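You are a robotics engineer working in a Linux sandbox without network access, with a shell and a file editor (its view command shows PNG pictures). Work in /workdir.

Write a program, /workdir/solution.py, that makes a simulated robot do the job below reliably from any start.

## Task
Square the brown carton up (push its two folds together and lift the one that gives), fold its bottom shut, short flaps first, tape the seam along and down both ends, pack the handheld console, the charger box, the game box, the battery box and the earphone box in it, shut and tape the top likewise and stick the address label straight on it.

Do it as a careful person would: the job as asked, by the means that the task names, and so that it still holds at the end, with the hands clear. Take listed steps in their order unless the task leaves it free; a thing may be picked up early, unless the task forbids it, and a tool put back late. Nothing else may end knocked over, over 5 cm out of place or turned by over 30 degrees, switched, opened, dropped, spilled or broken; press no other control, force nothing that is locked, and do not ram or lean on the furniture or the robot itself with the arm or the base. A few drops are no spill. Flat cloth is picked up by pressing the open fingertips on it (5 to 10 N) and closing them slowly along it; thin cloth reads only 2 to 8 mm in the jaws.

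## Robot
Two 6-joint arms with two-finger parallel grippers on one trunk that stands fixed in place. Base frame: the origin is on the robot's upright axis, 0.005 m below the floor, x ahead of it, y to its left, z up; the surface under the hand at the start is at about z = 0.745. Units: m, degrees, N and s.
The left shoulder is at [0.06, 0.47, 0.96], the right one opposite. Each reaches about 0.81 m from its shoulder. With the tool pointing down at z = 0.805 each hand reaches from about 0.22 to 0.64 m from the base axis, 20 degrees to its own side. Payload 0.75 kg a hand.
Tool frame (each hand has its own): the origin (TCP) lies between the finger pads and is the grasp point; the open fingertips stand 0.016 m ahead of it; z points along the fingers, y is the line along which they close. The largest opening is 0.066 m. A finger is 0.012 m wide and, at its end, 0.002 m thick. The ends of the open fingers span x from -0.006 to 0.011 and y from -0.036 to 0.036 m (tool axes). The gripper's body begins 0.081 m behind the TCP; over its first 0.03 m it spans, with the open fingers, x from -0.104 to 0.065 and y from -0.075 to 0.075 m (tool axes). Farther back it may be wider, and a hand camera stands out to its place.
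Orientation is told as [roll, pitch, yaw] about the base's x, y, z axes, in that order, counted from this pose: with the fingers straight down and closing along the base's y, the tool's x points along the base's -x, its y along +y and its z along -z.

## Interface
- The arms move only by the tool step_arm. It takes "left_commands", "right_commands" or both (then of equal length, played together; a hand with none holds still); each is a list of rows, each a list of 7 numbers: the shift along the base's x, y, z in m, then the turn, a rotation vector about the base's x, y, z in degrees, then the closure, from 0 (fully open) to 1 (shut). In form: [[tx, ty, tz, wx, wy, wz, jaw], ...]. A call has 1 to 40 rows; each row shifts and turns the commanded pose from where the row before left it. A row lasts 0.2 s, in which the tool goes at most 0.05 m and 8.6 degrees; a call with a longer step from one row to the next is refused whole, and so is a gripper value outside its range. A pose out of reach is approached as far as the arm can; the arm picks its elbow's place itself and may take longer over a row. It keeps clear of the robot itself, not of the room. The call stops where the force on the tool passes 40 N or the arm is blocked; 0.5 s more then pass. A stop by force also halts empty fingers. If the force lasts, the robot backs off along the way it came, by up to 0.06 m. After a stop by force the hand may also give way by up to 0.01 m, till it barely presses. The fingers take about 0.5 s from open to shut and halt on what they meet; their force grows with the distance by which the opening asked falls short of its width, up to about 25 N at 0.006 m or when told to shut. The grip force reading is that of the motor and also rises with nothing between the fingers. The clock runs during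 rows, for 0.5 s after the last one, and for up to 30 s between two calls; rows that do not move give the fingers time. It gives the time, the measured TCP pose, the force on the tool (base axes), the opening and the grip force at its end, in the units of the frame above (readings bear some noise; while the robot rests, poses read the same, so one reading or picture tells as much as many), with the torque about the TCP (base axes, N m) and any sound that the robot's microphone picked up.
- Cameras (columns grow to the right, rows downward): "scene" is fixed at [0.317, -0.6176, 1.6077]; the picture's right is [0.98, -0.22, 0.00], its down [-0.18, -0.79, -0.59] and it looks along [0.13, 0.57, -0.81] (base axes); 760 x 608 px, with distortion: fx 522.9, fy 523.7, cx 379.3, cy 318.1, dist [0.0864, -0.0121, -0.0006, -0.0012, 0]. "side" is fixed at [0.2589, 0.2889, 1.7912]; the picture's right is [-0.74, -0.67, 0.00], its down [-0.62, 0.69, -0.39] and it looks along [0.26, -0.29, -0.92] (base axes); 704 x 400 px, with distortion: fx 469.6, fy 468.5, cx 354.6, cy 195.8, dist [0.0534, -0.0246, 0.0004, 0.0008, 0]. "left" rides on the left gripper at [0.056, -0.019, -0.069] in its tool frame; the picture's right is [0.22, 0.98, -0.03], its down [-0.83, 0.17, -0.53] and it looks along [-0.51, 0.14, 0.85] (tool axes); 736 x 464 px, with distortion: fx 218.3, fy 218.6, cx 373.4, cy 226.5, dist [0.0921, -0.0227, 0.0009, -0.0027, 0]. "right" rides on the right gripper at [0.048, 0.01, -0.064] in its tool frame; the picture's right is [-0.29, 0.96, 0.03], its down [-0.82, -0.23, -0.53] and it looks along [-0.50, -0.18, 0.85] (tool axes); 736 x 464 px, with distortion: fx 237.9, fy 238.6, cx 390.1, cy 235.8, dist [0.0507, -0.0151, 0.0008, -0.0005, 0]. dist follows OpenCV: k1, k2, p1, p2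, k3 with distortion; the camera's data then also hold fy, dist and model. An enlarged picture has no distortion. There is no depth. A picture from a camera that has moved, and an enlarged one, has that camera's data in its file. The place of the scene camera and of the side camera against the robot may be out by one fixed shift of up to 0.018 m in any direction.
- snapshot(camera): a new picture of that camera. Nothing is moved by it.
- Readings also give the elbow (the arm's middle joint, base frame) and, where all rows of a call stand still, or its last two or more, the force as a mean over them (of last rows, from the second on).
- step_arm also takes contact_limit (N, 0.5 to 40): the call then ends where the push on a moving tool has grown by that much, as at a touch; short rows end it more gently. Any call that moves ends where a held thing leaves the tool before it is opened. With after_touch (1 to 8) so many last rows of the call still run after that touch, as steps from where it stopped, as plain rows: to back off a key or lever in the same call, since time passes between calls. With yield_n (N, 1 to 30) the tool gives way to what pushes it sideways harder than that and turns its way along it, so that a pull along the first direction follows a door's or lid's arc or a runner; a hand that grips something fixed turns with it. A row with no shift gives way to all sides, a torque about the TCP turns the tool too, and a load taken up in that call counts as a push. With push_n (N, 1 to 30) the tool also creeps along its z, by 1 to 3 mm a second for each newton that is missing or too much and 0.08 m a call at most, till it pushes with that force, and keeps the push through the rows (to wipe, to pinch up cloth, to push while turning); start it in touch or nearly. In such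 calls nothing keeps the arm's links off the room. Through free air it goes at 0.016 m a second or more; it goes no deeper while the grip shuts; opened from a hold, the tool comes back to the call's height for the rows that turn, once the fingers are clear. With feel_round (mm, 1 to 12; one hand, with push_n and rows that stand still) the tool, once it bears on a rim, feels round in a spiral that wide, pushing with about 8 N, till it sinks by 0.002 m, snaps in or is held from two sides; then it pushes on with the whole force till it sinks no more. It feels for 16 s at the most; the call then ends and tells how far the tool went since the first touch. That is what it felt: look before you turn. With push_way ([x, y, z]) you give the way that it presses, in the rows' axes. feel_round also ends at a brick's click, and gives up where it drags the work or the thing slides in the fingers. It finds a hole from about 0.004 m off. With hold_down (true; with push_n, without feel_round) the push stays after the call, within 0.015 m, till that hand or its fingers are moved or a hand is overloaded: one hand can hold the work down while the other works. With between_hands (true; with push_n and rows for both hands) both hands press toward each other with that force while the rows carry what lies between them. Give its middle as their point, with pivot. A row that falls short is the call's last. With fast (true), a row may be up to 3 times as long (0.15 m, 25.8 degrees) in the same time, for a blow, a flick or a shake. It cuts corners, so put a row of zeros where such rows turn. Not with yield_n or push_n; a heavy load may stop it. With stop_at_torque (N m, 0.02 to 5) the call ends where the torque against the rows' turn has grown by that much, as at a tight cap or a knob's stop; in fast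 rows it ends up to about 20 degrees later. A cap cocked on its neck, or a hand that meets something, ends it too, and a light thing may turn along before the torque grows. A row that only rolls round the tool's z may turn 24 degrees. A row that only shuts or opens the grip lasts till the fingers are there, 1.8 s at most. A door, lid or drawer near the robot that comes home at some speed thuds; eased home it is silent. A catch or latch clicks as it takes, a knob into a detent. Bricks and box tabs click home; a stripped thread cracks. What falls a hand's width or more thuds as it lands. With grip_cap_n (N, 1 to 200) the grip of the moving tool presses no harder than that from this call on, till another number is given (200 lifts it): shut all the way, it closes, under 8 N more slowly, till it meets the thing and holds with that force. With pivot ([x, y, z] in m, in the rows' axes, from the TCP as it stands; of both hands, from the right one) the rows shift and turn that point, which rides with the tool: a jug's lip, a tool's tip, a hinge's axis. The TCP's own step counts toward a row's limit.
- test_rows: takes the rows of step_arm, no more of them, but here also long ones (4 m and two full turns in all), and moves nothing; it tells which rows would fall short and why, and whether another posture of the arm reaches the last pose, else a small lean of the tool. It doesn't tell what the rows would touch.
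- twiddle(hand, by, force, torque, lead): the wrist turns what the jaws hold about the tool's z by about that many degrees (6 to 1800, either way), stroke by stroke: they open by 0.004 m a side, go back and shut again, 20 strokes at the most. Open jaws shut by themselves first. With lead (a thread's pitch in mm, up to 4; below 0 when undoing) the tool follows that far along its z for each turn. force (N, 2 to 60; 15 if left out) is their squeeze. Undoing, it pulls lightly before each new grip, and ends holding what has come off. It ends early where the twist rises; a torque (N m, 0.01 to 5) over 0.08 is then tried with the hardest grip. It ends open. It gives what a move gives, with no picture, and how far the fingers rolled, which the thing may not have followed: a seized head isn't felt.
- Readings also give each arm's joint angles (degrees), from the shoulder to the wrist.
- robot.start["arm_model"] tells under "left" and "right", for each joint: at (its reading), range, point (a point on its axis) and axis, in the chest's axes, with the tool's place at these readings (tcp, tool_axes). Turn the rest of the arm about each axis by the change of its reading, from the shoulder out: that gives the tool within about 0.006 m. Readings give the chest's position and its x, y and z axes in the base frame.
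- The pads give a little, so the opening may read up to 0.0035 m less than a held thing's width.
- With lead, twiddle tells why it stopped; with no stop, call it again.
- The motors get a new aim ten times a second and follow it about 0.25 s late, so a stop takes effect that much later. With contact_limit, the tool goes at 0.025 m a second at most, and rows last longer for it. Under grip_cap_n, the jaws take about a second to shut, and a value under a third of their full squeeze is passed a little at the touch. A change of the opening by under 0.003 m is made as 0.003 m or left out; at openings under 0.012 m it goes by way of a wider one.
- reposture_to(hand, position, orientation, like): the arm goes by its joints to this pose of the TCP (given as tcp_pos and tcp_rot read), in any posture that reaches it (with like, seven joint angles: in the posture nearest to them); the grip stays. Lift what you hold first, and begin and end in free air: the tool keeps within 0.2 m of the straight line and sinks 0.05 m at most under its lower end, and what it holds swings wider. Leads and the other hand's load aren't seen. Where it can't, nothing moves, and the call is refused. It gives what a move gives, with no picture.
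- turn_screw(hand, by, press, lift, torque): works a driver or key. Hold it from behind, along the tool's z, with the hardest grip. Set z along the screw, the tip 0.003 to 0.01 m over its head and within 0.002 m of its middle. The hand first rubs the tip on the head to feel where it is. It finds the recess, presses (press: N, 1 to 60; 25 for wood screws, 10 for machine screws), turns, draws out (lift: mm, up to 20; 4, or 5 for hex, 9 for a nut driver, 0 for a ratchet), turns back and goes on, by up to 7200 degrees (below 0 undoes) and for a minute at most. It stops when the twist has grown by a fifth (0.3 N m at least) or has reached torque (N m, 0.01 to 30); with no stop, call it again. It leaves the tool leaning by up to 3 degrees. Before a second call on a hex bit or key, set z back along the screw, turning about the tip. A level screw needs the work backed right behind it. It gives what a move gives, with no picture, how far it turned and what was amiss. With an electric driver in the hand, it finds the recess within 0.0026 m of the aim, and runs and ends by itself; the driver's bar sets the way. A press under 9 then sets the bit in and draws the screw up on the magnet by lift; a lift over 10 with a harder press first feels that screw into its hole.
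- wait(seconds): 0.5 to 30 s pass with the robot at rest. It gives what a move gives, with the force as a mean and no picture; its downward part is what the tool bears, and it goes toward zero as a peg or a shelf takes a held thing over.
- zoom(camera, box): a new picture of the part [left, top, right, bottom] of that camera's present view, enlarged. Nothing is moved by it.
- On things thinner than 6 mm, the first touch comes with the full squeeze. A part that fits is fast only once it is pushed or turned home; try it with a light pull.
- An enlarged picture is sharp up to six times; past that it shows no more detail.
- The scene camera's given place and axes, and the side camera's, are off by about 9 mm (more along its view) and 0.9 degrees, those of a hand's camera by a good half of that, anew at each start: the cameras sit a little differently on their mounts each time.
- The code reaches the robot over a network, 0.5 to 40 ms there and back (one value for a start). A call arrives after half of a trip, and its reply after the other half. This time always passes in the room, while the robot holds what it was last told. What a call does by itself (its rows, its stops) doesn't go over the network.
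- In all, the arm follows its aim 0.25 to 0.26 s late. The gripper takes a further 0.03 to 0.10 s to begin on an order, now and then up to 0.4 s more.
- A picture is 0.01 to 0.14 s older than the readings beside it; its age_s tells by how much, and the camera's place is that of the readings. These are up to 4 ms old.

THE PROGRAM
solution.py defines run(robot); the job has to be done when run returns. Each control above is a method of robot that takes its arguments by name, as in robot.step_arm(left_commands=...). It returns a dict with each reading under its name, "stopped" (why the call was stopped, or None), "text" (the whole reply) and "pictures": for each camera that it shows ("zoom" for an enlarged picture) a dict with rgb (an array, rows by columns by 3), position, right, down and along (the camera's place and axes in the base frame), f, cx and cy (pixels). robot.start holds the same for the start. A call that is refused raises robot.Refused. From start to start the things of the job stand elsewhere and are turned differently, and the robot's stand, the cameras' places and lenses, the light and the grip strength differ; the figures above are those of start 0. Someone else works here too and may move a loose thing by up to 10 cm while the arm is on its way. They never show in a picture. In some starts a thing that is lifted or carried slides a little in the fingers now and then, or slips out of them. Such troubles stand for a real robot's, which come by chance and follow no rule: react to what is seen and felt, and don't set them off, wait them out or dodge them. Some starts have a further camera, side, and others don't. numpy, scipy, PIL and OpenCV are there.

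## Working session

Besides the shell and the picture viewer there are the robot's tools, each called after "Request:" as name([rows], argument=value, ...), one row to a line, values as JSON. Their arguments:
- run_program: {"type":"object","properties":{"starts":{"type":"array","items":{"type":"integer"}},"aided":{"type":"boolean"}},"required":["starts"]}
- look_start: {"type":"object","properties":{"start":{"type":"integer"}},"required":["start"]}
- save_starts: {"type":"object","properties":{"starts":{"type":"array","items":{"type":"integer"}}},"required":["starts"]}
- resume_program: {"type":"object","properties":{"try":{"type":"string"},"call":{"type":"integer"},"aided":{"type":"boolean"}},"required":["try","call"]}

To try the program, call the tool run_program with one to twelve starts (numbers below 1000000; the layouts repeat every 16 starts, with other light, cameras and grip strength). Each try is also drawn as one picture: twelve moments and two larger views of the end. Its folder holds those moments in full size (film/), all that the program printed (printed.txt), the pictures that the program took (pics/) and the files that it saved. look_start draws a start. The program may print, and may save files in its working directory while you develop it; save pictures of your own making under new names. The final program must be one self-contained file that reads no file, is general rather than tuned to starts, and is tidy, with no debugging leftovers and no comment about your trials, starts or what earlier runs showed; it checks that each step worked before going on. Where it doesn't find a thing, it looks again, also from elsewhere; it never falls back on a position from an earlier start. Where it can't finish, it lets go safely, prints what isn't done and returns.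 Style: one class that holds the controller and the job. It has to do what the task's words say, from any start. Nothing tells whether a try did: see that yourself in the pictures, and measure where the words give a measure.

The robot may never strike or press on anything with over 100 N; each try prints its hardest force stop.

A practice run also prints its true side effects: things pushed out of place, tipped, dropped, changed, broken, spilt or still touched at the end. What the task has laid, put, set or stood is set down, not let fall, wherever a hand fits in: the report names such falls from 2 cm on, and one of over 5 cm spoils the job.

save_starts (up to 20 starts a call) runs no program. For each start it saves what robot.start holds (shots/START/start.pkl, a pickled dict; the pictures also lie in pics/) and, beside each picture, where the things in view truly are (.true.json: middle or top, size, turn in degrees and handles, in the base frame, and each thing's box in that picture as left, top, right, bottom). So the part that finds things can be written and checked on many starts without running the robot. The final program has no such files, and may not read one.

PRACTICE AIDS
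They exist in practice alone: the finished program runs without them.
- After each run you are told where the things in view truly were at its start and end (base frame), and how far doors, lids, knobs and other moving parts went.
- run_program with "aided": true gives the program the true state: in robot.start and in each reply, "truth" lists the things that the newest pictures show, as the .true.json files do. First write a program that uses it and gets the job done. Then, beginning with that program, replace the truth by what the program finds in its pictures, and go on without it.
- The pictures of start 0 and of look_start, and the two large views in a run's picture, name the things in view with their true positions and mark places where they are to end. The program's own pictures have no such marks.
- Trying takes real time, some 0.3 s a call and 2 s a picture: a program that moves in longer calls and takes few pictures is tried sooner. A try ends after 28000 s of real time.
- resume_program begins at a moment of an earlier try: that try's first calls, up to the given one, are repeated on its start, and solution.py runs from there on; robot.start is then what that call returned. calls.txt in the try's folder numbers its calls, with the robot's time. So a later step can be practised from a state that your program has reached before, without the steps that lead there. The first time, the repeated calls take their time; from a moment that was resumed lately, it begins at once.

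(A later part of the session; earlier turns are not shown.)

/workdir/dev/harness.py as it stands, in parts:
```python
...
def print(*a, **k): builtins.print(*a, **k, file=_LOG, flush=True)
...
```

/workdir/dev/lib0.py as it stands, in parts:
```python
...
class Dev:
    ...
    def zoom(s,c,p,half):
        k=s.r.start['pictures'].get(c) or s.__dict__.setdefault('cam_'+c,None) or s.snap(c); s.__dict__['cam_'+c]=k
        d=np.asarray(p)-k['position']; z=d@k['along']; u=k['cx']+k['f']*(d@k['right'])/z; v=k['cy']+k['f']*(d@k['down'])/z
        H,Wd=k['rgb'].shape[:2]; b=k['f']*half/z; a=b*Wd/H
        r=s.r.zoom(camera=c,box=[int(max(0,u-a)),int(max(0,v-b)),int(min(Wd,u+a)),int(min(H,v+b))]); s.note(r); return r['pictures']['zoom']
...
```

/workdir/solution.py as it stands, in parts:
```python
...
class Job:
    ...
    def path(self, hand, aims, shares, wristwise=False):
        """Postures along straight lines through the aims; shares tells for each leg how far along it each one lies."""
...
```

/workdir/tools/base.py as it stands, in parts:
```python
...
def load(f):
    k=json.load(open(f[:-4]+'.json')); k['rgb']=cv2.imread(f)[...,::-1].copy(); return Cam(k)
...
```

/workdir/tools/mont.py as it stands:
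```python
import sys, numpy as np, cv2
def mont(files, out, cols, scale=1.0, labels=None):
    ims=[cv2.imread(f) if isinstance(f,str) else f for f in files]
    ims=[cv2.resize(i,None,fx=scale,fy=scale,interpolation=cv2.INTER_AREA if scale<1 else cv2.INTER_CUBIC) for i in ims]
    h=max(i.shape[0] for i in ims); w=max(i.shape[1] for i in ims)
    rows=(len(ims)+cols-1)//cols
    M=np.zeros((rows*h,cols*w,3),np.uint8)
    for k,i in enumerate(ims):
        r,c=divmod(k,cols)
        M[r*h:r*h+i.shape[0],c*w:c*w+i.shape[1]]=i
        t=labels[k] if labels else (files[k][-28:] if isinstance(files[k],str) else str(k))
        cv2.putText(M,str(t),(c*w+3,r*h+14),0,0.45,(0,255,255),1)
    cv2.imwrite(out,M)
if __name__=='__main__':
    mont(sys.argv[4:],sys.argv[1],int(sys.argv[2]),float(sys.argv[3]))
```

```bash
cd /workdir && for s in 5008 5009 5010 5011 5012 5013; do ls runs/112_start$s/pics/*.png | tail -3; done > tmp/l.txt; python3 tools/mont.py tmp/v.png 6 0.45 $(cat tmp/l.txt); tail -5 runs/112_start5008/calls.txt; grep -n "def tidy" -A22 solution.py; grep -n "    def run" -A50 solution.py
```

```text
568 993.5 s step_arm
569 999.0 s step_arm
570 999.0 s snapshot
571 999.0 s zoom
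572 999.0 s zoom
1474:    def run(self):
1475-        names, steps = zip(*self.steps())
1476-        for done, step in enumerate(steps):
1477-            try:
1478-                step()
1479-            except (RuntimeError, self.robot.Refused) as failure:
1480-                print(f"Stopped because {failure}. Not done: {', '.join(names[done:])}.")
1481-                self.withdraw()
1482-                return
1483-        print("The carton is packed, taped and labelled.")
1484-
1485-
1486-def run(robot):
1487-    Job(robot).run()
```

View /workdir/tmp/v.png

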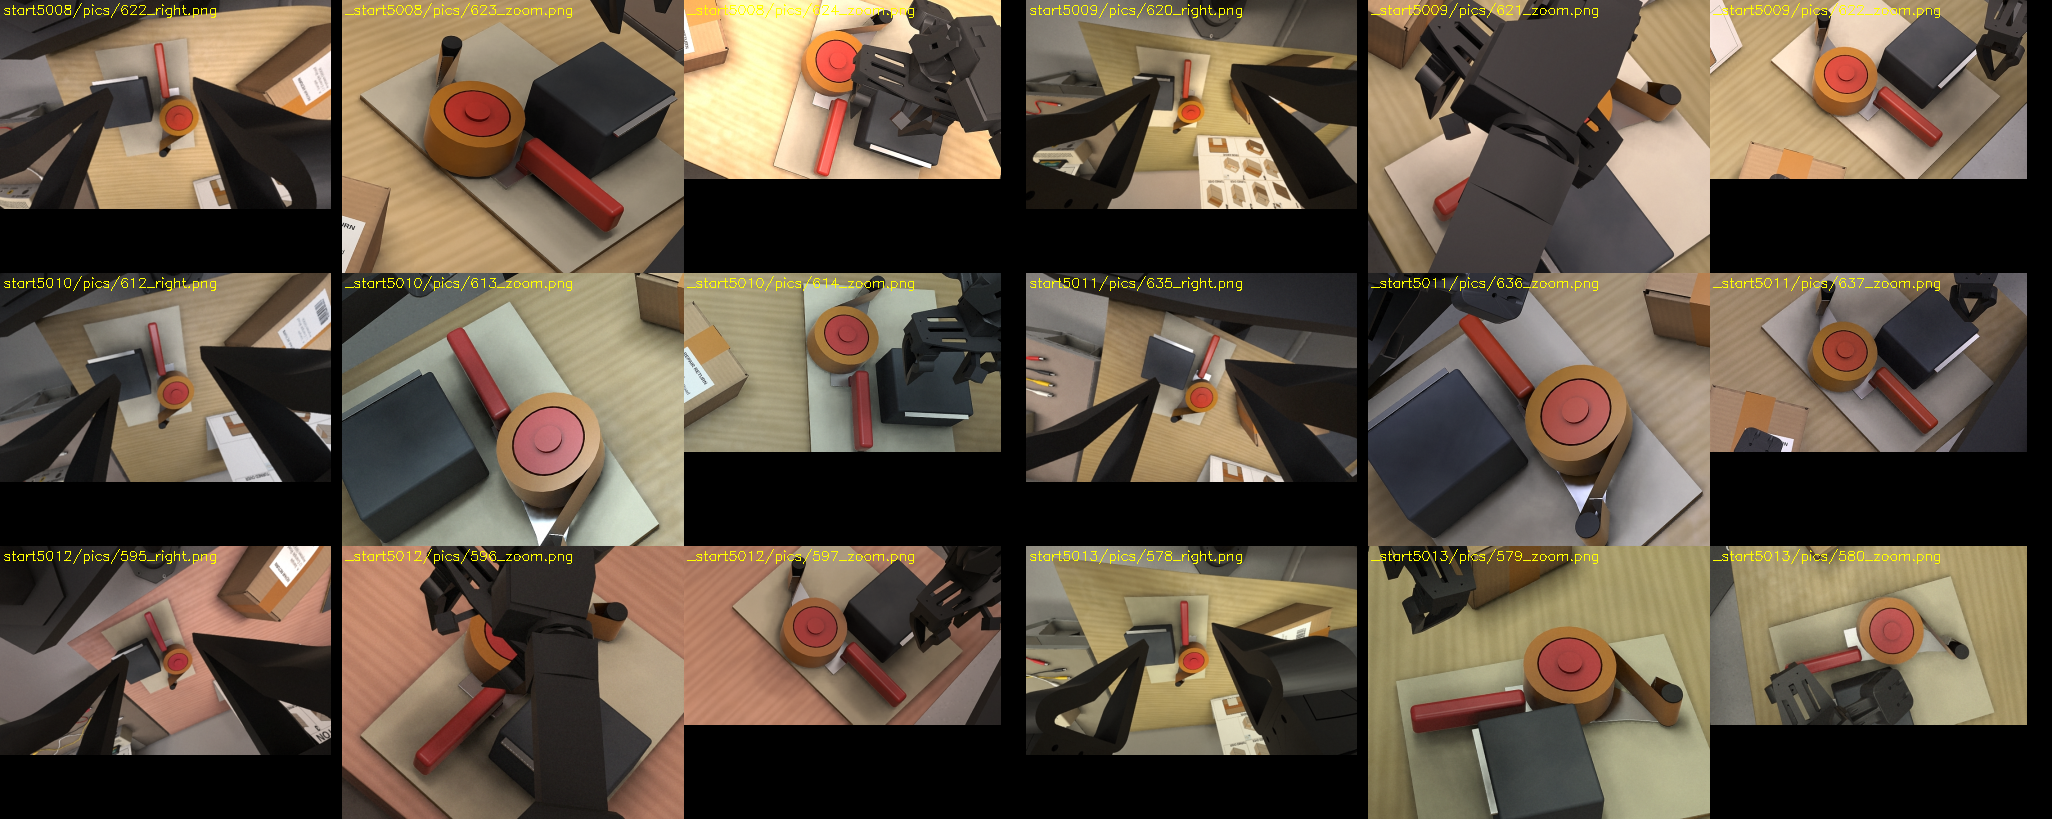

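```bash
cd /workdir && grep -n "    def " solution.py | sed -n '60,200p' | awk '{printf "%s %s; ", $1, $3}' ; echo; sed -n '1380,1473p' solution.py
```

```text
1020: stand_up(self):; 1026: carried(angle,; 1042: fold_short_flaps(self):; 1048: spread(angle):; 1053: pointed(angle,; 1067: clamp(self,; 1071: against(way,; 1078: slide_to(self,; 1087: bring_to(self,; 1088: there():; 1093: aslant(self):; 1102: fold_long_flaps(self):; 1106: spread(angle,; 1119: at_gun(self,; 1125: take_gun(self,; 1135: shift_gun(self,; 1142: bring_gun_to(self,; 1144: there():; 1150: see_gun_in_hand(self):; 1159: rolling(self,; 1170: upending(self,; 1178: tape(self):; 1195: return_gun(self,; 1209: roll_tape(self):; 1237: leave_gun(self,; 1245: lay_down(self):; 1247: rolled(spot,; 1260: splay_long_flaps(self):; 1262: pulling(angle,; 1274: grasp_height(self,; 1278: gap_to_others(self,; 1281: gap_to_wall(self,; 1285: room_for(self,; 1292: grasp_of(self,; 1302: handy_spot(self,; 1320: drag(self,; 1338: pick(self,; 1340: over(height,; 1357: stow(self,; 1365: over(along,; 1379: pack_next(self):; 1392: at_label(self,; 1397: label_spot(self):; 1400: fetch_label(self):; 1413: see_label_at(self,; 1423: stick_label(self):; 1425: see():; 1449: steps(self):; 1451: until(*arguments):; 1454: shutting(end):; 1474: run(self):; 
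        """Packs an item that can be grasped, or slides one to where it can. One that lies on another goes first."""
        self.bring_to(ABREAST, 2.2)
        spots = {name: self.handy_spot(name) for name in self.items}
        name = min(spots, key=lambda name: (self.items[name][4] < 0.015, spots[name][1]))
        if np.any(spots[name][0] != self.items[name][:3]):
            self.drag(name, spots[name][0])
        else:
            self.pick(name)
            self.stow(name)

    # ------------------------------------------------------------------ label

    def at_label(self, spot, height, pitch, back=0.0, jaw=None):
        """The aim at which the right hand, from the right, pinches the near corner of a label that lies level at a spot."""
        middle, a, b = self.on_table(spot, height)
        return Aim(middle - 0.049 * a - 0.023 * b - back * lean(b, -Z, 10), tool(lean(lean(b, a, -16), -Z, pitch), Z), jaw)

    def label_spot(self):
        return self.carton[:3] - 0.029 * level(self.carton[2])[1]

    def fetch_label(self):
        """Peels the label off its feeder and holds it over its place."""
        self.see_label()
        pitch = np.interp(self.label[0], (0.28, 0.37), (44, 30))
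        self.fly(right=[self.at_label(self.label, height, pitch, 0.04, 0) for height in (0.18, 0.12)])
        self.see_label(glance=True)
        self.fly(right=[self.at_label(self.label, height, pitch, 0.04, 0.65) for height in (0.12, 0.083)], speed=0.1)
        self.move(right=self.at_label(self.label, 0.083, pitch), speed=0.04)
        self.grip("right", 1)
        self.move(right=self.at_label(self.label, 0.14, pitch), speed=0.025)
        self.move(right=self.at_label(self.label, 0.26, 30))
        self.fly(right=[self.at_label((0.5, -0.28, -10), 0.26, 25), *[self.at_label(self.label_spot(), height, 6) for height in (0.24, 0.18)]], speed=0.12)

    def see_label_at(self, height, droop):
        """How far (x, y, heading) from its place the label is, which hangs or lies at about that height; None if it is not there."""
        spot = self.label_spot()
        at = self.on_table(spot, height)[0]
        for views, _ in self.looks(at, 0.12, {"left": at + [-0.05, 0.19, 0.17]}):
            found, score = fit(views, label_shape, [*spot, at[2], droop, 0], (0.032, 0.032, 24, 0.006, droop, droop / 2))
            if score > 0.3:
                return found[:3] - spot
        return None

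    def stick_label(self):
        """Lays the label along the seam, holds it with the left hand while the right lets go, and presses it down all over."""
        def see():
            self.label_miss = self.see_label_at(0.18, 22)

        self.bring_to((0.445, 0.01, -67))
        self.achieve(self.fetch_label, see, lambda: self.label_miss is not None, "the label does not come off its feeder")
        swing = np.array([0, 0.002, 2.7])  # as the drooping label flattens out
        spot, (middle, e, _) = self.label_spot() - self.label_miss - swing, self.on_table(self.label_spot(), self.rim + 0.005)
        self.fly(Aim(middle + 0.04 * e + 0.11 * Z, facing(e, 30), 0.3), self.at_label(spot, 0.17, 6))
        self.move(right=self.at_label(spot, 0.12, 6), speed=0.03)
        self.move([Aim(middle + 0.04 * e), Aim(push=-6 * Z)], speed=0.05)
        self.grip("right", 0.85)
        self.move(right=self.at_label(spot, 0.122, 6, 0.04), speed=0.02)
        self.fly(right=[self.at_label(spot, 0.14, 20, 0.06), self.at_label(spot + [0, -0.15, 0], 0.22, 45, 0.06)])
        for jaw, first in ((0.2, 0.048), (0.7, -0.048)):
            for along in np.linspace(first, -first, 7):
                self.move([self.shifted("left", 0.012 * Z), Aim(middle + along * e + 0.012 * Z, jaw=jaw), Aim(middle + along * e), Aim(push=-8 * Z)], speed=0.06)
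        self.move(self.shifted("left", 0.06 * Z))
        self.see_carton(0, 0)
        miss = self.see_label_at(self.rim + 0.003, 0)
        if miss is None or abs(miss[2]) > 6:
            raise RuntimeError("the label does not lie straight on the carton")

    # ------------------------------------------------------------------ the whole job

    def steps(self):
        """The names of the job's steps, each with what does it."""
        def until(*arguments):
            return partial(self.achieve, *arguments)

        def shutting(end):
            yield f"fold the {end}'s short flaps", until(self.fold_short_flaps, partial(self.see_carton, short=90), lambda: min(self.carton[4:6]) > 70, "a short flap stays up")
            yield f"turn the {end}'s seam toward the gun", lambda: self.bring_to(self.aslant())
            yield f"fold the {end}'s long flaps", until(self.fold_long_flaps, partial(self.see_carton, long=110), lambda: min(self.carton[6:]) > 25, "a long flap stays up")
            yield f"tape the {end}", until(self.tape, self.see_tape, lambda: self.taped[self.rim], "the tape has gaps", 5)

        yield "survey the room", self.survey
        yield "find the things", self.find_things
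        yield "open the carton", until(self.open_sleeve, self.see_sleeve, lambda: self.sleeve[3] > 20, "the carton stays flat")
        yield "square it up", until(self.square_sleeve, self.see_sleeve, lambda: self.sleeve[3] > 78, "the walls spring back")
        yield "stand it up", until(self.stand_up, self.see_rest, lambda: self.upright, "the carton does not stand")
        yield from shutting("bottom")
        yield "turn it over", until(lambda: self.lay_down() if self.upright else self.stand_up(), self.see_rest, lambda: self.upright and self.rim == LOW, "the carton does not turn", 6)
        yield "spread the top flaps", until(self.splay_long_flaps, partial(self.see_carton, long=70), lambda: max(self.carton[6:]) < -45, "a long flap stays up")
        yield "find the items", self.see_items
        yield "pack them", until(self.pack_next, self.see_packing, lambda: len(self.packed) == len(ITEMS), "an item does not go in", 18)
        yield from shutting("top")
        yield "stick the label on", self.stick_label
        yield "put the gun back", lambda: self.bring_gun_to(self.gun_home)
```

```bash
cd /workdir && grep -n "def see_tape" -A24 solution.py; python3 - <<'E'
import glob,json,os
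r='runs/112_start5008'
print(json.load(open(sorted(glob.glob(r+'/pics/*zoom.json'))[20])))
L=[l.split() for l in open(r+'/calls.txt')]
print(' '.join(f"{l[0]}:{l[1]}{l[3][0:2]}" for l in L if l[0].isdigit() and 320<float(l[1])<400 and l[3]!='step_arm'))
print(' '.join(os.path.basename(p)[:5] for p in sorted(glob.glob(r+'/pics/*.png')) if 180<int(os.path.basename(p)[:3])<300))
E
```

```text
808:    def see_tape(self):
809-        """Looks whether tape lies all along the seam and down both ends."""
810-        self.see_carton(long=50)
811-        middle, e, across = self.on_table(self.carton, self.rim)
812-        self.fly(self.vantage("left", middle - 0.23 * e + 0.06 * across + 0.17 * Z, middle + 0.06 * e),
813-                 self.vantage("right", middle + 0.23 * e - 0.105 * across + 0.1 * Z, middle + 0.04 * e))
814-        places = [(middle + along * e + 0.004 * Z, Z) for along in np.linspace(-0.103, 0.103, 15)]
815-        places += [(middle + (LONG / 2 + 0.002) * way - depth * Z, way) for way in (e, -e) for depth in (0.008, 0.023, 0.038)]
816-        contrasts = [tape_contrast(self.eye_view(hand), *map(np.array, zip(*places)), across) for hand in HANDS]
817-        self.taped[self.rim] = bool(np.nanmin(np.fmax(*contrasts)) > 0.2)
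818-
819-    def see_gun(self, glance=False):
820-        shape = partial(rigid_shape, gun_body())
821-        self.gun = self.find("the tape gun", shape, self.gun, (0.14, 0.14, 35, 0.012), 0.22, RIGHT_EYE, glance)
822-
823-    def see_label(self, glance=False):
824-        shape = partial(rigid_shape, feeder_body())
825-        self.label = self.find("the label", shape, self.label, (0.14, 0.14, 35, 0.015), 0.3, RIGHT_EYE, glance)
826-
827-    def fit_item(self, views, name, guess, spread, tilt=0):
828-        """An item near a guess, on the same face, and the fit's score, which counts for less on an unusual face or with a free tilt."""
829-        item, score = fit(views, partial(item_shape, name=name, table=self.table), guess, (*spread, tilt, tilt, 0))
830-        return item, score - (0.1 if tilt else 0.06 * bool(item[7]))
831-
832-    def in_carton(self, item):
{'position': [0.0619, 0.4811, 1.6262], 'right': [-0.7316, -0.6817, 0.0], 'down': [-0.5253, 0.5638, -0.6374], 'along': [0.4345, -0.4663, -0.7705], 'f': 1418.5, 'cx': 367.0, 'cy': 171.9, 'age_s': 0.113}
209:370.2sn 210:370.2sn 211:370.2zo 212:370.2zo 214:373.7sn 215:373.7sn 220:389.2sn 221:389.2sn 222:389.3zo 223:389.3zo
190_r 191_z 192_z 194_r 195_z 196_z 205_l 206_r 207_z 208_z 242_l 243_r 244_z 245_z 248_l 249_r 254_l 255_r 256_z 257_z 265_l 266_r 267_z 268_z 278_l 279_r 280_z 281_z 288_l 289_r 290_z 291_z 293_l 295_l 296_z 297_z
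```

Request:
run_program(starts=[5014,5015,5016,5017,5018,5019])

```text
start 5014: the program ran to its end; ended at 947 s after 525 calls; force stops 0; side effects: none; picture: runs/113_start5014/film.png
truly, at the start (base frame, m): brown carton middle [0.469, 0.156, 0.74], turned -95.0 degrees; handheld console middle [0.311, 0.454, 0.756], turned 94.0 degrees; brown carton inside top [0.425, 0.16, 0.817], turned -95.0 degrees; charger box middle [0.391, 0.411, 0.763], turned -95.0 degrees; game box middle [0.377, 0.539, 0.755], turned -41.0 degrees; battery box middle [0.486, 0.427, 0.756], turned 58.0 degrees; earphone box middle [0.504, 0.542, 0.759], turned -32.0 degrees; address label middle [0.461, -0.351, 0.821], turned -83.0 degrees; brown carton back bottom flap middle [0.368, 0.015, 0.749], turned to 0.0 degrees (shut 90.0, open 0.0); brown carton right bottom flap middle [0.368, -0.021, 0.743], turned to -0.0 degrees (shut 90.0, open 0.0); black job board middle [0.413, 0.493, 0.742], turned -84.0 degrees; brown carton back wall middle [0.456, 0.007, 0.749], turned to 178.0 degrees (shut 90.0, open 0.0); brown carton front bottom flap middle [0.381, 0.164, 0.74], turned to 0.0 degrees (shut 90.0, open 0.0); brown carton right wall middle [0.453, -0.028, 0.743], turned to 2.0 degrees (shut 90.0, open 0.0); brown carton left bottom flap middle [0.388, 0.199, 0.746], turned to 0.0 degrees (shut 90.0, open 0.0); brown carton left wall middle [0.472, 0.191, 0.746], turned to 2.0 degrees (shut 90.0, open 0.0)
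truly, at the end (base frame, m): brown carton middle [0.512, 0.042, 0.791], turned -68.0 degrees; handheld console middle [0.419, 0.076, 0.755], turned -161.0 degrees; brown carton inside top [0.441, 0.013, 0.746], turned -68.0 degrees; charger box middle [0.41, 0.0, 0.759], turned -158.0 degrees; game box middle [0.487, -0.047, 0.755], turned 19.0 degrees; battery box middle [0.478, 0.026, 0.752], turned 21.0 degrees; earphone box middle [0.477, 0.02, 0.775], turned 21.0 degrees; address label middle [0.417, 0.003, 0.843], turned -159.0 degrees; brown carton left top flap middle [0.413, 0.08, 0.837], turned to 90.0 degrees (shut 90.0, open 0.0); brown carton left wall middle [0.398, 0.115, 0.791], turned to 89.4 degrees (shut 90.0, open 0.0); brown carton back top flap middle [0.405, -0.003, 0.841], turned to 90.3 degrees (shut 90.0, open 0.0); brown carton front top flap middle [0.476, 0.027, 0.841], turned to 90.2 degrees (shut 90.0, open 0.0); brown carton back wall middle [0.37, -0.018, 0.791], turned to 90.6 degrees (shut 90.0, open 0.0); brown carton left bottom flap middle [0.413, 0.08, 0.744], turned to 89.7 degrees (shut 90.0, open 0.0); brown carton right top flap middle [0.468, -0.056, 0.837], turned to 90.0 degrees (shut 90.0, open 0.0); brown carton back bottom flap middle [0.405, -0.003, 0.74], turned to 90.0 degrees (shut 90.0, open 0.0)
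truly, parts that move: brown carton back bottom flap turns from 90 (shut) to 0 (open) degrees: 0 at the start, -3 to 90.3 on the way, 90 at the end; brown carton right bottom flap turns from 90 (shut) to 0 (open) degrees: -0 at the start, -0 to 140.6 on the way, 89.7 at the end; brown carton back wall turns from 90 (shut) to 0 (open) degrees: 178 at the start, 45 to 178 on the way, 90.6 at the end; brown carton front bottom flap turns from 90 (shut) to 0 (open) degrees: 0 at the start, -1.5 to 90.3 on the way, 90 at the end; brown carton right wall turns from 90 (shut) to 0 (open) degrees: 2 at the start, 2 to 135 on the way, 89.4 at the end; brown carton left bottom flap turns from 90 (shut) to 0 (open) degrees: 0 at the start, 0 to 140.9 on the way, 89.7 at the end; brown carton left wall turns from 90 (shut) to 0 (open) degrees: 2 at the start, 2 to 89.6 on the way, 89.4 at the end; brown carton left top flap turns from 90 (shut) to 0 (open) degrees: 0 at the start, 0 to 141.1 on the way, 90 at the end
The carton is packed, taped and labelled.

start 5015: the program ran to its end; ended at 1002 s after 563 calls; force stops 0; side effects: none; picture: runs/113_start5015/film.png
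truly, at the start (base frame, m): handheld console middle [0.452, 0.36, 0.757], turned -81.0 degrees; brown carton inside top [0.466, 0.079, 0.818], turned -101.0 degrees; charger box middle [0.537, 0.267, 0.765], turned -8.0 degrees; game box middle [0.545, 0.402, 0.757], turned -137.0 degrees; battery box middle [0.629, 0.257, 0.758], turned 106.0 degrees; earphone box middle [0.669, 0.34, 0.761], turned 43.0 degrees; address label middle [0.345, -0.392, 0.823], turned -92.0 degrees; brown carton back bottom flap middle [0.393, -0.059, 0.751], turned to 0.0 degrees (shut 90.0, open 0.0); brown carton right bottom flap middle [0.39, -0.094, 0.744], turned to -0.0 degrees (shut 90.0, open 0.0); brown carton back wall middle [0.48, -0.077, 0.751], turned to 178.0 degrees (shut 90.0, open 0.0); brown carton front bottom flap middle [0.423, 0.088, 0.742], turned to 0.0 degrees (shut 90.0, open 0.0); brown carton right wall middle [0.473, -0.111, 0.744], turned to 2.0 degrees (shut 90.0, open 0.0); brown carton left bottom flap middle [0.433, 0.122, 0.748], turned to 0.0 degrees (shut 90.0, open 0.0); brown carton left wall middle [0.517, 0.105, 0.748], turned to 2.0 degrees (shut 90.0, open 0.0); brown carton back top flap middle [0.567, -0.094, 0.751], turned to 0.0 degrees (shut 90.0, open 0.0); brown carton right top flap middle [0.557, -0.128, 0.744], turned to -0.0 degrees (shut 90.0, open 0.0)
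truly, at the end (base frame, m): brown carton middle [0.506, 0.042, 0.792], turned -67.0 degrees; handheld console middle [0.409, 0.076, 0.756], turned 24.0 degrees; brown carton inside top [0.435, 0.012, 0.748], turned -67.0 degrees; charger box middle [0.406, -0.002, 0.761], turned 23.0 degrees; game box middle [0.483, -0.045, 0.756], turned -159.0 degrees; battery box middle [0.473, 0.026, 0.754], turned 23.0 degrees; earphone box middle [0.474, 0.027, 0.778], turned 113.0 degrees; address label middle [0.413, 0.0, 0.845], turned -155.0 degrees; brown carton left top flap middle [0.406, 0.079, 0.839], turned to 90.0 degrees (shut 90.0, open 0.0); brown carton left wall middle [0.391, 0.114, 0.792], turned to 89.5 degrees (shut 90.0, open 0.0); brown carton back top flap middle [0.4, -0.005, 0.843], turned to 90.3 degrees (shut 90.0, open 0.0); brown carton front top flap middle [0.471, 0.027, 0.843], turned to 90.2 degrees (shut 90.0, open 0.0); brown carton left bottom flap middle [0.406, 0.079, 0.745], turned to 89.7 degrees (shut 90.0, open 0.0); brown carton back wall middle [0.365, -0.02, 0.792], turned to 90.5 degrees (shut 90.0, open 0.0); brown carton right top flap middle [0.464, -0.056, 0.839], turned to 90.0 degrees (shut 90.0, open 0.0); brown carton back bottom flap middle [0.4, -0.005, 0.742], turned to 90.0 degrees (shut 90.0, open 0.0)
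truly, parts that move: brown carton back bottom flap turns from 90 (shut) to 0 (open) degrees: 0 at the start, -2.6 to 90.3 on the way, 90 at the end; brown carton right bottom flap turns from 90 (shut) to 0 (open) degrees: -0 at the start, -0 to 140.8 on the way, 89.7 at the end; brown carton back wall turns from 90 (shut) to 0 (open) degrees: 178 at the start, 45 to 178 on the way, 90.5 at the end; brown carton front bottom flap turns from 90 (shut) to 0 (open) degrees: 0 at the start, 0 to 90.3 on the way, 90 at the end; brown carton right wall turns from 90 (shut) to 0 (open) degrees: 2 at the start, 2 to 135 on the way, 89.5 at the end; brown carton left bottom flap turns from 90 (shut) to 0 (open) degrees: 0 at the start, 0 to 141.1 on the way, 89.7 at the end; brown carton left wall turns from 90 (shut) to 0 (open) degrees: 2 at the start, 2 to 89.6 on the way, 89.5 at the end; brown carton back top flap turns from 90 (shut) to 0 (open) degrees: 0 at the start, -103.9 to 90.3 on the way, 90.3 at the end
The carton is packed, taped and labelled.

start 5016: the program ran to its end; ended at 941 s after 542 calls; force stops 0; side effects: none; picture: runs/113_start5016/film.png
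truly, at the start (base frame, m): brown carton middle [0.452, 0.12, 0.748], turned -93.0 degrees; handheld console middle [0.583, 0.411, 0.764], turned -120.0 degrees; brown carton inside top [0.407, 0.122, 0.825], turned -93.0 degrees; charger box middle [0.527, 0.51, 0.771], turned -109.0 degrees; game box middle [0.475, 0.414, 0.763], turned -74.0 degrees; battery box middle [0.435, 0.529, 0.764], turned 3.0 degrees; earphone box middle [0.363, 0.417, 0.767], turned -28.0 degrees; address label middle [0.435, -0.358, 0.83], turned -85.0 degrees; brown carton back bottom flap middle [0.354, -0.025, 0.757], turned to 0.0 degrees (shut 90.0, open 0.0); brown carton right bottom flap middle [0.356, -0.06, 0.751], turned to -0.0 degrees (shut 90.0, open 0.0); brown carton front bottom flap middle [0.363, 0.125, 0.748], turned to 0.0 degrees (shut 90.0, open 0.0); brown carton back wall middle [0.443, -0.03, 0.757], turned to 178.0 degrees (shut 90.0, open 0.0); brown carton left bottom flap middle [0.369, 0.16, 0.755], turned to 0.0 degrees (shut 90.0, open 0.0); brown carton right wall middle [0.441, -0.065, 0.751], turned to 2.0 degrees (shut 90.0, open 0.0); brown carton left wall middle [0.454, 0.155, 0.755], turned to 2.0 degrees (shut 90.0, open 0.0); brown carton back top flap middle [0.531, -0.035, 0.757], turned to 0.0 degrees (shut 90.0, open 0.0)
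truly, at the end (base frame, m): brown carton middle [0.515, 0.04, 0.799], turned -67.0 degrees; handheld console middle [0.418, 0.073, 0.764], turned -158.0 degrees; brown carton inside top [0.444, 0.01, 0.754], turned -67.0 degrees; charger box middle [0.414, -0.004, 0.767], turned -157.0 degrees; game box middle [0.491, -0.049, 0.763], turned 22.0 degrees; battery box middle [0.481, 0.022, 0.76], turned 23.0 degrees; earphone box middle [0.48, 0.027, 0.783], turned 22.0 degrees; address label middle [0.42, 0.0, 0.851], turned -157.0 degrees; brown carton left top flap middle [0.416, 0.077, 0.846], turned to 90.0 degrees (shut 90.0, open 0.0); brown carton left wall middle [0.401, 0.112, 0.799], turned to 89.4 degrees (shut 90.0, open 0.0); brown carton back top flap middle [0.409, -0.006, 0.849], turned to 90.3 degrees (shut 90.0, open 0.0); brown carton front top flap middle [0.48, 0.025, 0.849], turned to 90.2 degrees (shut 90.0, open 0.0); brown carton back wall middle [0.374, -0.021, 0.799], turned to 90.6 degrees (shut 90.0, open 0.0); brown carton left bottom flap middle [0.416, 0.077, 0.752], turned to 89.7 degrees (shut 90.0, open 0.0); brown carton right top flap middle [0.473, -0.059, 0.846], turned to 90.0 degrees (shut 90.0, open 0.0); brown carton back bottom flap middle [0.409, -0.006, 0.748], turned to 90.0 degrees (shut 90.0, open 0.0)
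truly, parts that move: brown carton back bottom flap turns from 90 (shut) to 0 (open) degrees: 0 at the start, -1.8 to 90.3 on the way, 90 at the end; brown carton right bottom flap turns from 90 (shut) to 0 (open) degrees: -0 at the start, -0 to 141 on the way, 89.7 at the end; brown carton front bottom flap turns from 90 (shut) to 0 (open) degrees: 0 at the start, -0.3 to 90.3 on the way, 90 at the end; brown carton back wall turns from 90 (shut) to 0 (open) degrees: 178 at the start, 45 to 178 on the way, 90.6 at the end; brown carton left bottom flap turns from 90 (shut) to 0 (open) degrees: 0 at the start, 0 to 141 on the way, 89.7 at the end; brown carton right wall turns from 90 (shut) to 0 (open) degrees: 2 at the start, 2 to 135 on the way, 89.4 at the end; brown carton left wall turns from 90 (shut) to 0 (open) degrees: 2 at the start, 2 to 89.7 on the way, 89.4 at the end; brown carton back top flap turns from 90 (shut) to 0 (open) degrees: 0 at the start, -104.3 to 90.3 on the way, 90.3 at the end
The carton is packed, taped and labelled.

start 5017: the program ran to its end; ended at 912 s after 517 calls; force stops 0; side effects: none; picture: runs/113_start5017/film.png
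truly, at the start (base frame, m): brown carton middle [0.445, 0.083, 0.742], turned -89.0 degrees; handheld console middle [0.365, 0.463, 0.758], turned -125.0 degrees; brown carton inside top [0.4, 0.082, 0.819], turned -89.0 degrees; charger box middle [0.446, 0.345, 0.766], turned 147.0 degrees; game box middle [0.476, 0.452, 0.758], turned -5.0 degrees; battery box middle [0.55, 0.344, 0.759], turned -125.0 degrees; earphone box middle [0.582, 0.459, 0.762], turned -120.0 degrees; address label middle [0.39, -0.376, 0.823], turned -91.0 degrees; brown carton back bottom flap middle [0.359, -0.069, 0.751], turned to 0.0 degrees (shut 90.0, open 0.0); brown carton front bottom flap middle [0.356, 0.081, 0.742], turned to 0.0 degrees (shut 90.0, open 0.0); brown carton back wall middle [0.448, -0.067, 0.751], turned to 178.0 degrees (shut 90.0, open 0.0); brown carton right bottom flap middle [0.363, -0.104, 0.744], turned to -0.0 degrees (shut 90.0, open 0.0); brown carton left bottom flap middle [0.359, 0.116, 0.748], turned to 0.0 degrees (shut 90.0, open 0.0); brown carton right wall middle [0.448, -0.102, 0.744], turned to 2.0 degrees (shut 90.0, open 0.0); brown carton left wall middle [0.444, 0.118, 0.748], turned to 2.0 degrees (shut 90.0, open 0.0); brown carton back top flap middle [0.536, -0.065, 0.751], turned to 0.0 degrees (shut 90.0, open 0.0)
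truly, at the end (base frame, m): brown carton middle [0.517, 0.039, 0.792], turned -68.0 degrees; handheld console middle [0.42, 0.074, 0.757], turned -158.0 degrees; brown carton inside top [0.446, 0.01, 0.748], turned -68.0 degrees; charger box middle [0.414, -0.004, 0.762], turned -158.0 degrees; game box middle [0.493, -0.05, 0.757], turned 21.0 degrees; battery box middle [0.483, 0.023, 0.754], turned -159.0 degrees; earphone box middle [0.483, 0.024, 0.779], turned -69.0 degrees; address label middle [0.42, 0.002, 0.845], turned -157.0 degrees; brown carton left top flap middle [0.419, 0.078, 0.839], turned to 90.0 degrees (shut 90.0, open 0.0); brown carton left wall middle [0.404, 0.113, 0.792], turned to 89.1 degrees (shut 90.0, open 0.0); brown carton back top flap middle [0.411, -0.006, 0.843], turned to 90.3 degrees (shut 90.0, open 0.0); brown carton front top flap middle [0.482, 0.025, 0.843], turned to 90.2 degrees (shut 90.0, open 0.0); brown carton left bottom flap middle [0.419, 0.078, 0.746], turned to 89.7 degrees (shut 90.0, open 0.0); brown carton back wall middle [0.376, -0.021, 0.792], turned to 90.9 degrees (shut 90.0, open 0.0); brown carton right top flap middle [0.474, -0.059, 0.839], turned to 90.0 degrees (shut 90.0, open 0.0); brown carton back bottom flap middle [0.411, -0.006, 0.742], turned to 90.0 degrees (shut 90.0, open 0.0)
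truly, parts that move: brown carton back bottom flap turns from 90 (shut) to 0 (open) degrees: 0 at the start, -2.7 to 90.3 on the way, 90 at the end; brown carton front bottom flap turns from 90 (shut) to 0 (open) degrees: 0 at the start, 0 to 90.3 on the way, 90 at the end; brown carton back wall turns from 90 (shut) to 0 (open) degrees: 178 at the start, 45 to 178 on the way, 90.9 at the end; brown carton right bottom flap turns from 90 (shut) to 0 (open) degrees: -0 at the start, -0 to 141.1 on the way, 89.7 at the end; brown carton left bottom flap turns from 90 (shut) to 0 (open) degrees: 0 at the start, 0 to 141.5 on the way, 89.7 at the end; brown carton right wall turns from 90 (shut) to 0 (open) degrees: 2 at the start, 2 to 135 on the way, 89.1 at the end; brown carton left wall turns from 90 (shut) to 0 (open) degrees: 2 at the start, 2 to 89.7 on the way, 89.1 at the end; brown carton back top flap turns from 90 (shut) to 0 (open) degrees: 0 at the start, -105.1 to 90.3 on the way, 90.3 at the end
The carton is packed, taped and labelled.

start 5018: the program ran to its end; ended at 1020 s after 579 calls; force stops 0; side effects: none; picture: runs/113_start5018/film.png
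truly, at the start (base frame, m): handheld console middle [0.703, 0.539, 0.754], turned -83.0 degrees; brown carton inside top [0.438, 0.246, 0.815], turned -99.0 degrees; charger box middle [0.607, 0.56, 0.762], turned -162.0 degrees; game box middle [0.619, 0.462, 0.754], turned -46.0 degrees; battery box middle [0.524, 0.571, 0.755], turned 179.0 degrees; earphone box middle [0.496, 0.478, 0.758], turned 45.0 degrees; address label middle [0.408, -0.381, 0.82], turned -86.0 degrees; brown carton right bottom flap middle [0.371, 0.069, 0.741], turned to -0.0 degrees (shut 90.0, open 0.0); brown carton back bottom flap middle [0.372, 0.105, 0.748], turned to 0.0 degrees (shut 90.0, open 0.0); brown carton right wall middle [0.454, 0.057, 0.741], turned to 2.0 degrees (shut 90.0, open 0.0); brown carton back wall middle [0.46, 0.092, 0.748], turned to 178.0 degrees (shut 90.0, open 0.0); brown carton right top flap middle [0.539, 0.044, 0.741], turned to -0.0 degrees (shut 90.0, open 0.0); brown carton back top flap middle [0.548, 0.078, 0.748], turned to 0.0 degrees (shut 90.0, open 0.0); brown carton front bottom flap middle [0.394, 0.253, 0.738], turned to 0.0 degrees (shut 90.0, open 0.0); brown carton left bottom flap middle [0.403, 0.287, 0.745], turned to 0.0 degrees (shut 90.0, open 0.0); red tape gun middle [0.466, -0.253, 0.774], turned 14.0 degrees
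truly, at the end (base frame, m): brown carton middle [0.512, 0.04, 0.789], turned -68.0 degrees; handheld console middle [0.415, 0.08, 0.754], turned 23.0 degrees; brown carton inside top [0.441, 0.011, 0.744], turned -68.0 degrees; charger box middle [0.412, -0.005, 0.758], turned -158.0 degrees; game box middle [0.488, -0.044, 0.753], turned 22.0 degrees; battery box middle [0.477, 0.024, 0.75], turned -158.0 degrees; address label middle [0.417, -0.001, 0.842], turned -157.0 degrees; brown carton left top flap middle [0.413, 0.078, 0.836], turned to 90.0 degrees (shut 90.0, open 0.0); brown carton left wall middle [0.398, 0.114, 0.789], turned to 89.4 degrees (shut 90.0, open 0.0); brown carton back top flap middle [0.405, -0.005, 0.84], turned to 90.3 degrees (shut 90.0, open 0.0); brown carton front top flap middle [0.476, 0.025, 0.84], turned to 90.2 degrees (shut 90.0, open 0.0); brown carton left bottom flap middle [0.413, 0.078, 0.742], turned to 89.7 degrees (shut 90.0, open 0.0); brown carton back wall middle [0.37, -0.02, 0.789], turned to 90.6 degrees (shut 90.0, open 0.0); brown carton right top flap middle [0.468, -0.058, 0.836], turned to 90.0 degrees (shut 90.0, open 0.0); brown carton back bottom flap middle [0.405, -0.005, 0.738], turned to 90.0 degrees (shut 90.0, open 0.0); brown carton front bottom flap middle [0.476, 0.025, 0.738], turned to 90.0 degrees (shut 90.0, open 0.0)
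truly, parts that move: brown carton right bottom flap turns from 90 (shut) to 0 (open) degrees: -0 at the start, -0 to 140.4 on the way, 89.7 at the end; brown carton back bottom flap turns from 90 (shut) to 0 (open) degrees: 0 at the start, -2.9 to 90.3 on the way, 90 at the end; brown carton right wall turns from 90 (shut) to 0 (open) degrees: 2 at the start, 2 to 135 on the way, 89.4 at the end; brown carton back wall turns from 90 (shut) to 0 (open) degrees: 178 at the start, 45 to 178 on the way, 90.6 at the end; brown carton right top flap turns from 90 (shut) to 0 (open) degrees: -0 at the start, -0 to 141.3 on the way, 90 at the end; brown carton back top flap turns from 90 (shut) to 0 (open) degrees: 0 at the start, -105.9 to 90.3 on the way, 90.3 at the end; brown carton front bottom flap turns from 90 (shut) to 0 (open) degrees: 0 at the start, 0 to 90.3 on the way, 90 at the end; brown carton left bottom flap turns from 90 (shut) to 0 (open) degrees: 0 at the start, 0 to 141.5 on the way, 89.7 at the end
The carton is packed, taped and labelled.

start 5019: the program ran to its end; ended at 984 s after 548 calls; force stops 0; side effects: none; picture: runs/113_start5019/film.png
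truly, at the start (base frame, m): brown carton middle [0.381, 0.1, 0.736], turned -90.0 degrees; handheld console middle [0.709, 0.311, 0.752], turned -112.0 degrees; brown carton inside top [0.336, 0.1, 0.813], turned -90.0 degrees; charger box middle [0.627, 0.412, 0.758], turned 138.0 degrees; game box middle [0.57, 0.315, 0.751], turned 171.0 degrees; battery box middle [0.541, 0.457, 0.752], turned 16.0 degrees; earphone box middle [0.489, 0.376, 0.755], turned -109.0 degrees; address label middle [0.339, -0.36, 0.818], turned -92.0 degrees; brown carton back bottom flap middle [0.291, -0.05, 0.745], turned to 0.0 degrees (shut 90.0, open 0.0); brown carton back wall middle [0.38, -0.05, 0.745], turned to 178.0 degrees (shut 90.0, open 0.0); black job board middle [0.586, 0.361, 0.738], turned 59.0 degrees; brown carton front bottom flap middle [0.292, 0.1, 0.736], turned to 0.0 degrees (shut 90.0, open 0.0); brown carton left wall middle [0.381, 0.135, 0.743], turned to 2.0 degrees (shut 90.0, open 0.0); brown carton left bottom flap middle [0.296, 0.135, 0.743], turned to 0.0 degrees (shut 90.0, open 0.0); brown carton left top flap middle [0.466, 0.134, 0.743], turned to 0.0 degrees (shut 90.0, open 0.0); brown carton back top flap middle [0.468, -0.051, 0.745], turned to 0.0 degrees (shut 90.0, open 0.0)
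truly, at the end (base frame, m): brown carton middle [0.513, 0.039, 0.787], turned -68.0 degrees; handheld console middle [0.417, 0.075, 0.751], turned -160.0 degrees; brown carton inside top [0.441, 0.01, 0.742], turned -68.0 degrees; charger box middle [0.415, -0.007, 0.754], turned -159.0 degrees; game box middle [0.49, -0.046, 0.75], turned -160.0 degrees; battery box middle [0.475, 0.024, 0.747], turned 21.0 degrees; earphone box middle [0.476, 0.024, 0.769], turned -69.0 degrees; address label middle [0.415, 0.001, 0.839], turned -158.0 degrees; brown carton left top flap middle [0.414, 0.078, 0.834], turned to 89.9 degrees (shut 90.0, open 0.0); brown carton left wall middle [0.4, 0.113, 0.787], turned to 89.3 degrees (shut 90.0, open 0.0); brown carton back top flap middle [0.406, -0.006, 0.837], turned to 90.3 degrees (shut 90.0, open 0.0); brown carton front top flap middle [0.477, 0.025, 0.837], turned to 90.2 degrees (shut 90.0, open 0.0); brown carton back wall middle [0.371, -0.02, 0.787], turned to 90.7 degrees (shut 90.0, open 0.0); brown carton left bottom flap middle [0.414, 0.078, 0.74], turned to 89.7 degrees (shut 90.0, open 0.0); brown carton right top flap middle [0.469, -0.059, 0.834], turned to 89.9 degrees (shut 90.0, open 0.0); brown carton back bottom flap middle [0.406, -0.006, 0.736], turned to 90.0 degrees (shut 90.0, open 0.0)
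truly, parts that move: brown carton back bottom flap turns from 90 (shut) to 0 (open) degrees: 0 at the start, -2.6 to 90.3 on the way, 90 at the end; brown carton back wall turns from 90 (shut) to 0 (open) degrees: 178 at the start, 45 to 178 on the way, 90.7 at the end; brown carton front bottom flap turns from 90 (shut) to 0 (open) degrees: 0 at the start, 0 to 90.3 on the way, 90 at the end; brown carton left wall turns from 90 (shut) to 0 (open) degrees: 2 at the start, 2 to 89.8 on the way, 89.3 at the end; brown carton left bottom flap turns from 90 (shut) to 0 (open) degrees: 0 at the start, 0 to 141.6 on the way, 89.7 at the end; brown carton left top flap turns from 90 (shut) to 0 (open) degrees: 0 at the start, 0 to 141.6 on the way, 89.9 at the end; brown carton back top flap turns from 90 (shut) to 0 (open) degrees: 0 at the start, -104.3 to 90.3 on the way, 90.3 at the end; brown carton front top flap turns from 90 (shut) to 0 (open) degrees: 0 at the start, -107.1 to 90.3 on the way, 90.2 at the end
The carton is packed, taped and labelled.
```

View /workdir/runs/113_start5018/film.png

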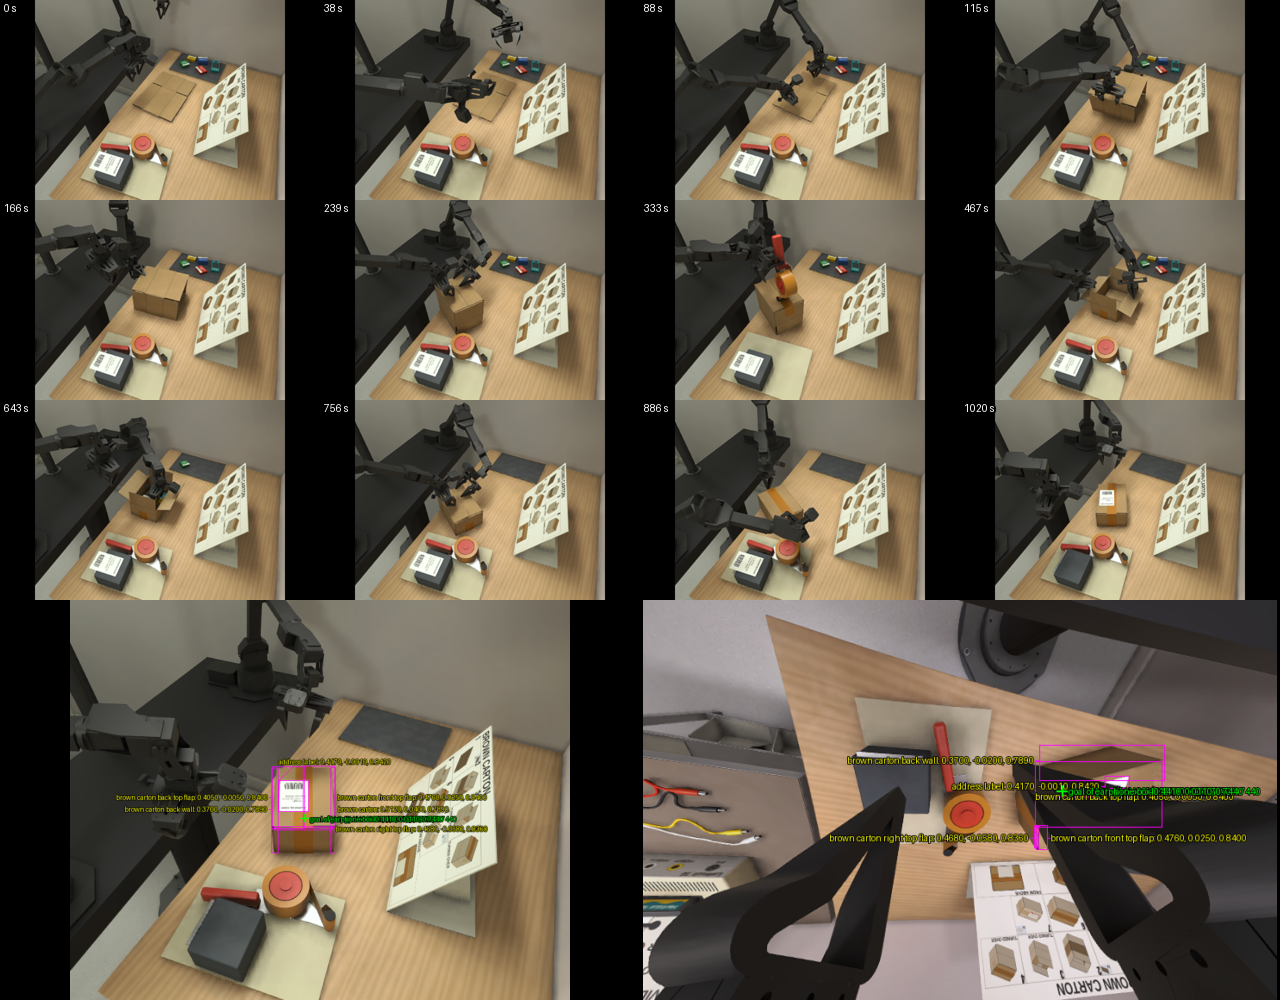

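```bash
cd /workdir && cat > tools/seq.py <<'E'
"""pictures of a clean run with their call number and time"""
import glob,os
def pictures(r):
    L=[l.split() for l in open(r+'/calls.txt')]
    L=[l for l in L if l[0].isdigit() and l[3] in('snapshot','zoom')]
    P=[p for p in sorted(glob.glob(r+'/pics/*.png')) if not os.path.basename(p).startswith('000')]
    assert len(L)==len(P),(len(L),len(P))
    return [(int(l[0]),float(l[1]),p) for l,p in zip(L,P)]
E
python3 - <<'E'
import sys; sys.path.insert(0,'/workdir/tools')
from seq import *
P=pictures('/workdir/runs/113_start5018')
print(' '.join(f"{t:.0f}:{os.path.basename(p)[:5]}" for c,t,p in P if 560<t<800 and 'left' in p))
E
```

```text
562:361_l 565:366_l 567:368_l 569:370_l 574:374_l 599:386_l 602:391_l 604:393_l 606:395_l 620:402_l 623:407_l 625:409_l 627:411_l 630:415_l 652:427_l 656:432_l 658:434_l 659:436_l 662:440_l 683:452_l 687:457_l 689:459_l 690:461_l 728:473_l 746:481_l 770:491_l 798:511_l
```

```bash
cd /workdir && python3 tools/mont.py tmp/v.png 2 1 runs/113_start5018/pics/{452,457,461,473}_left.png; grep -n "def see_packing" -A28 solution.py
```

```text
868:    def see_packing(self):
869-        """Finds the carton, which items are in it, and where the others are."""
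870-        self.see_carton()
871-        middle, e, across = self.on_table(self.carton, 0.23)
872-        self.fly(Aim(middle - 0.05 * e - 0.025 * across, tool(lean(-Z, e, 14), -e), 0))
873-        self.see_items(self.eye_view("left"))
874-
875-    def find_things(self):
876-        """Finds the label, the gun and the table's height, the items, the two boards, the wall on the left and the flat carton."""
877-        self.see_label()
878-        self.gun[3] = self.label[3] - 0.046
879-        self.see_gun()
880-        self.gun_home, self.table = self.gun[:3].copy(), (self.label[3] + self.gun[3]) / 2 - 0.06
881-        self.see_items()
882-        top = block((*np.divide(BOARD, -2), 0), (*np.divide(BOARD, 2), 0.008))[:1]
883-        shape = partial(rigid_shape, (edges_of(top[None])[0], top))
884-        self.boards = [self.find("a board", shape, [*np.mean([thing[:2] for thing in things], 0), 0, self.table], (0.09, 0.09, 90, 0.002), 0.2, eye, True)
885-                       for things, eye in (((self.gun, self.label), RIGHT_EYE), (self.items.values(), LEFT_EYE))]
886-        face, foot = swept(-0.3 * X[None], 0.3 * X, 0.3 * Z), [0.6, 0.64, 0, self.table]
887-        board = np.insert(outline(self.boards[1], np.add(BOARD, 0.016)), 2, self.table, 1)
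888-        views = [without(view, board) for view in self.look(self.on_table(foot)[0], 0.27, ["left"])]
889-        self.wall = fit(views, partial(rigid_shape, (face[:, :2], face)), foot, (0.04, 0.16, 25, 0.002))[0]
890-        self.see_sleeve()
891-
892-    # ------------------------------------------------------------------ squaring up
893-
894-    def achieve(self, step, see, done, failure, tries=4):
895-        """Repeats a step till it is seen to have worked."""
896-        while not done():
```

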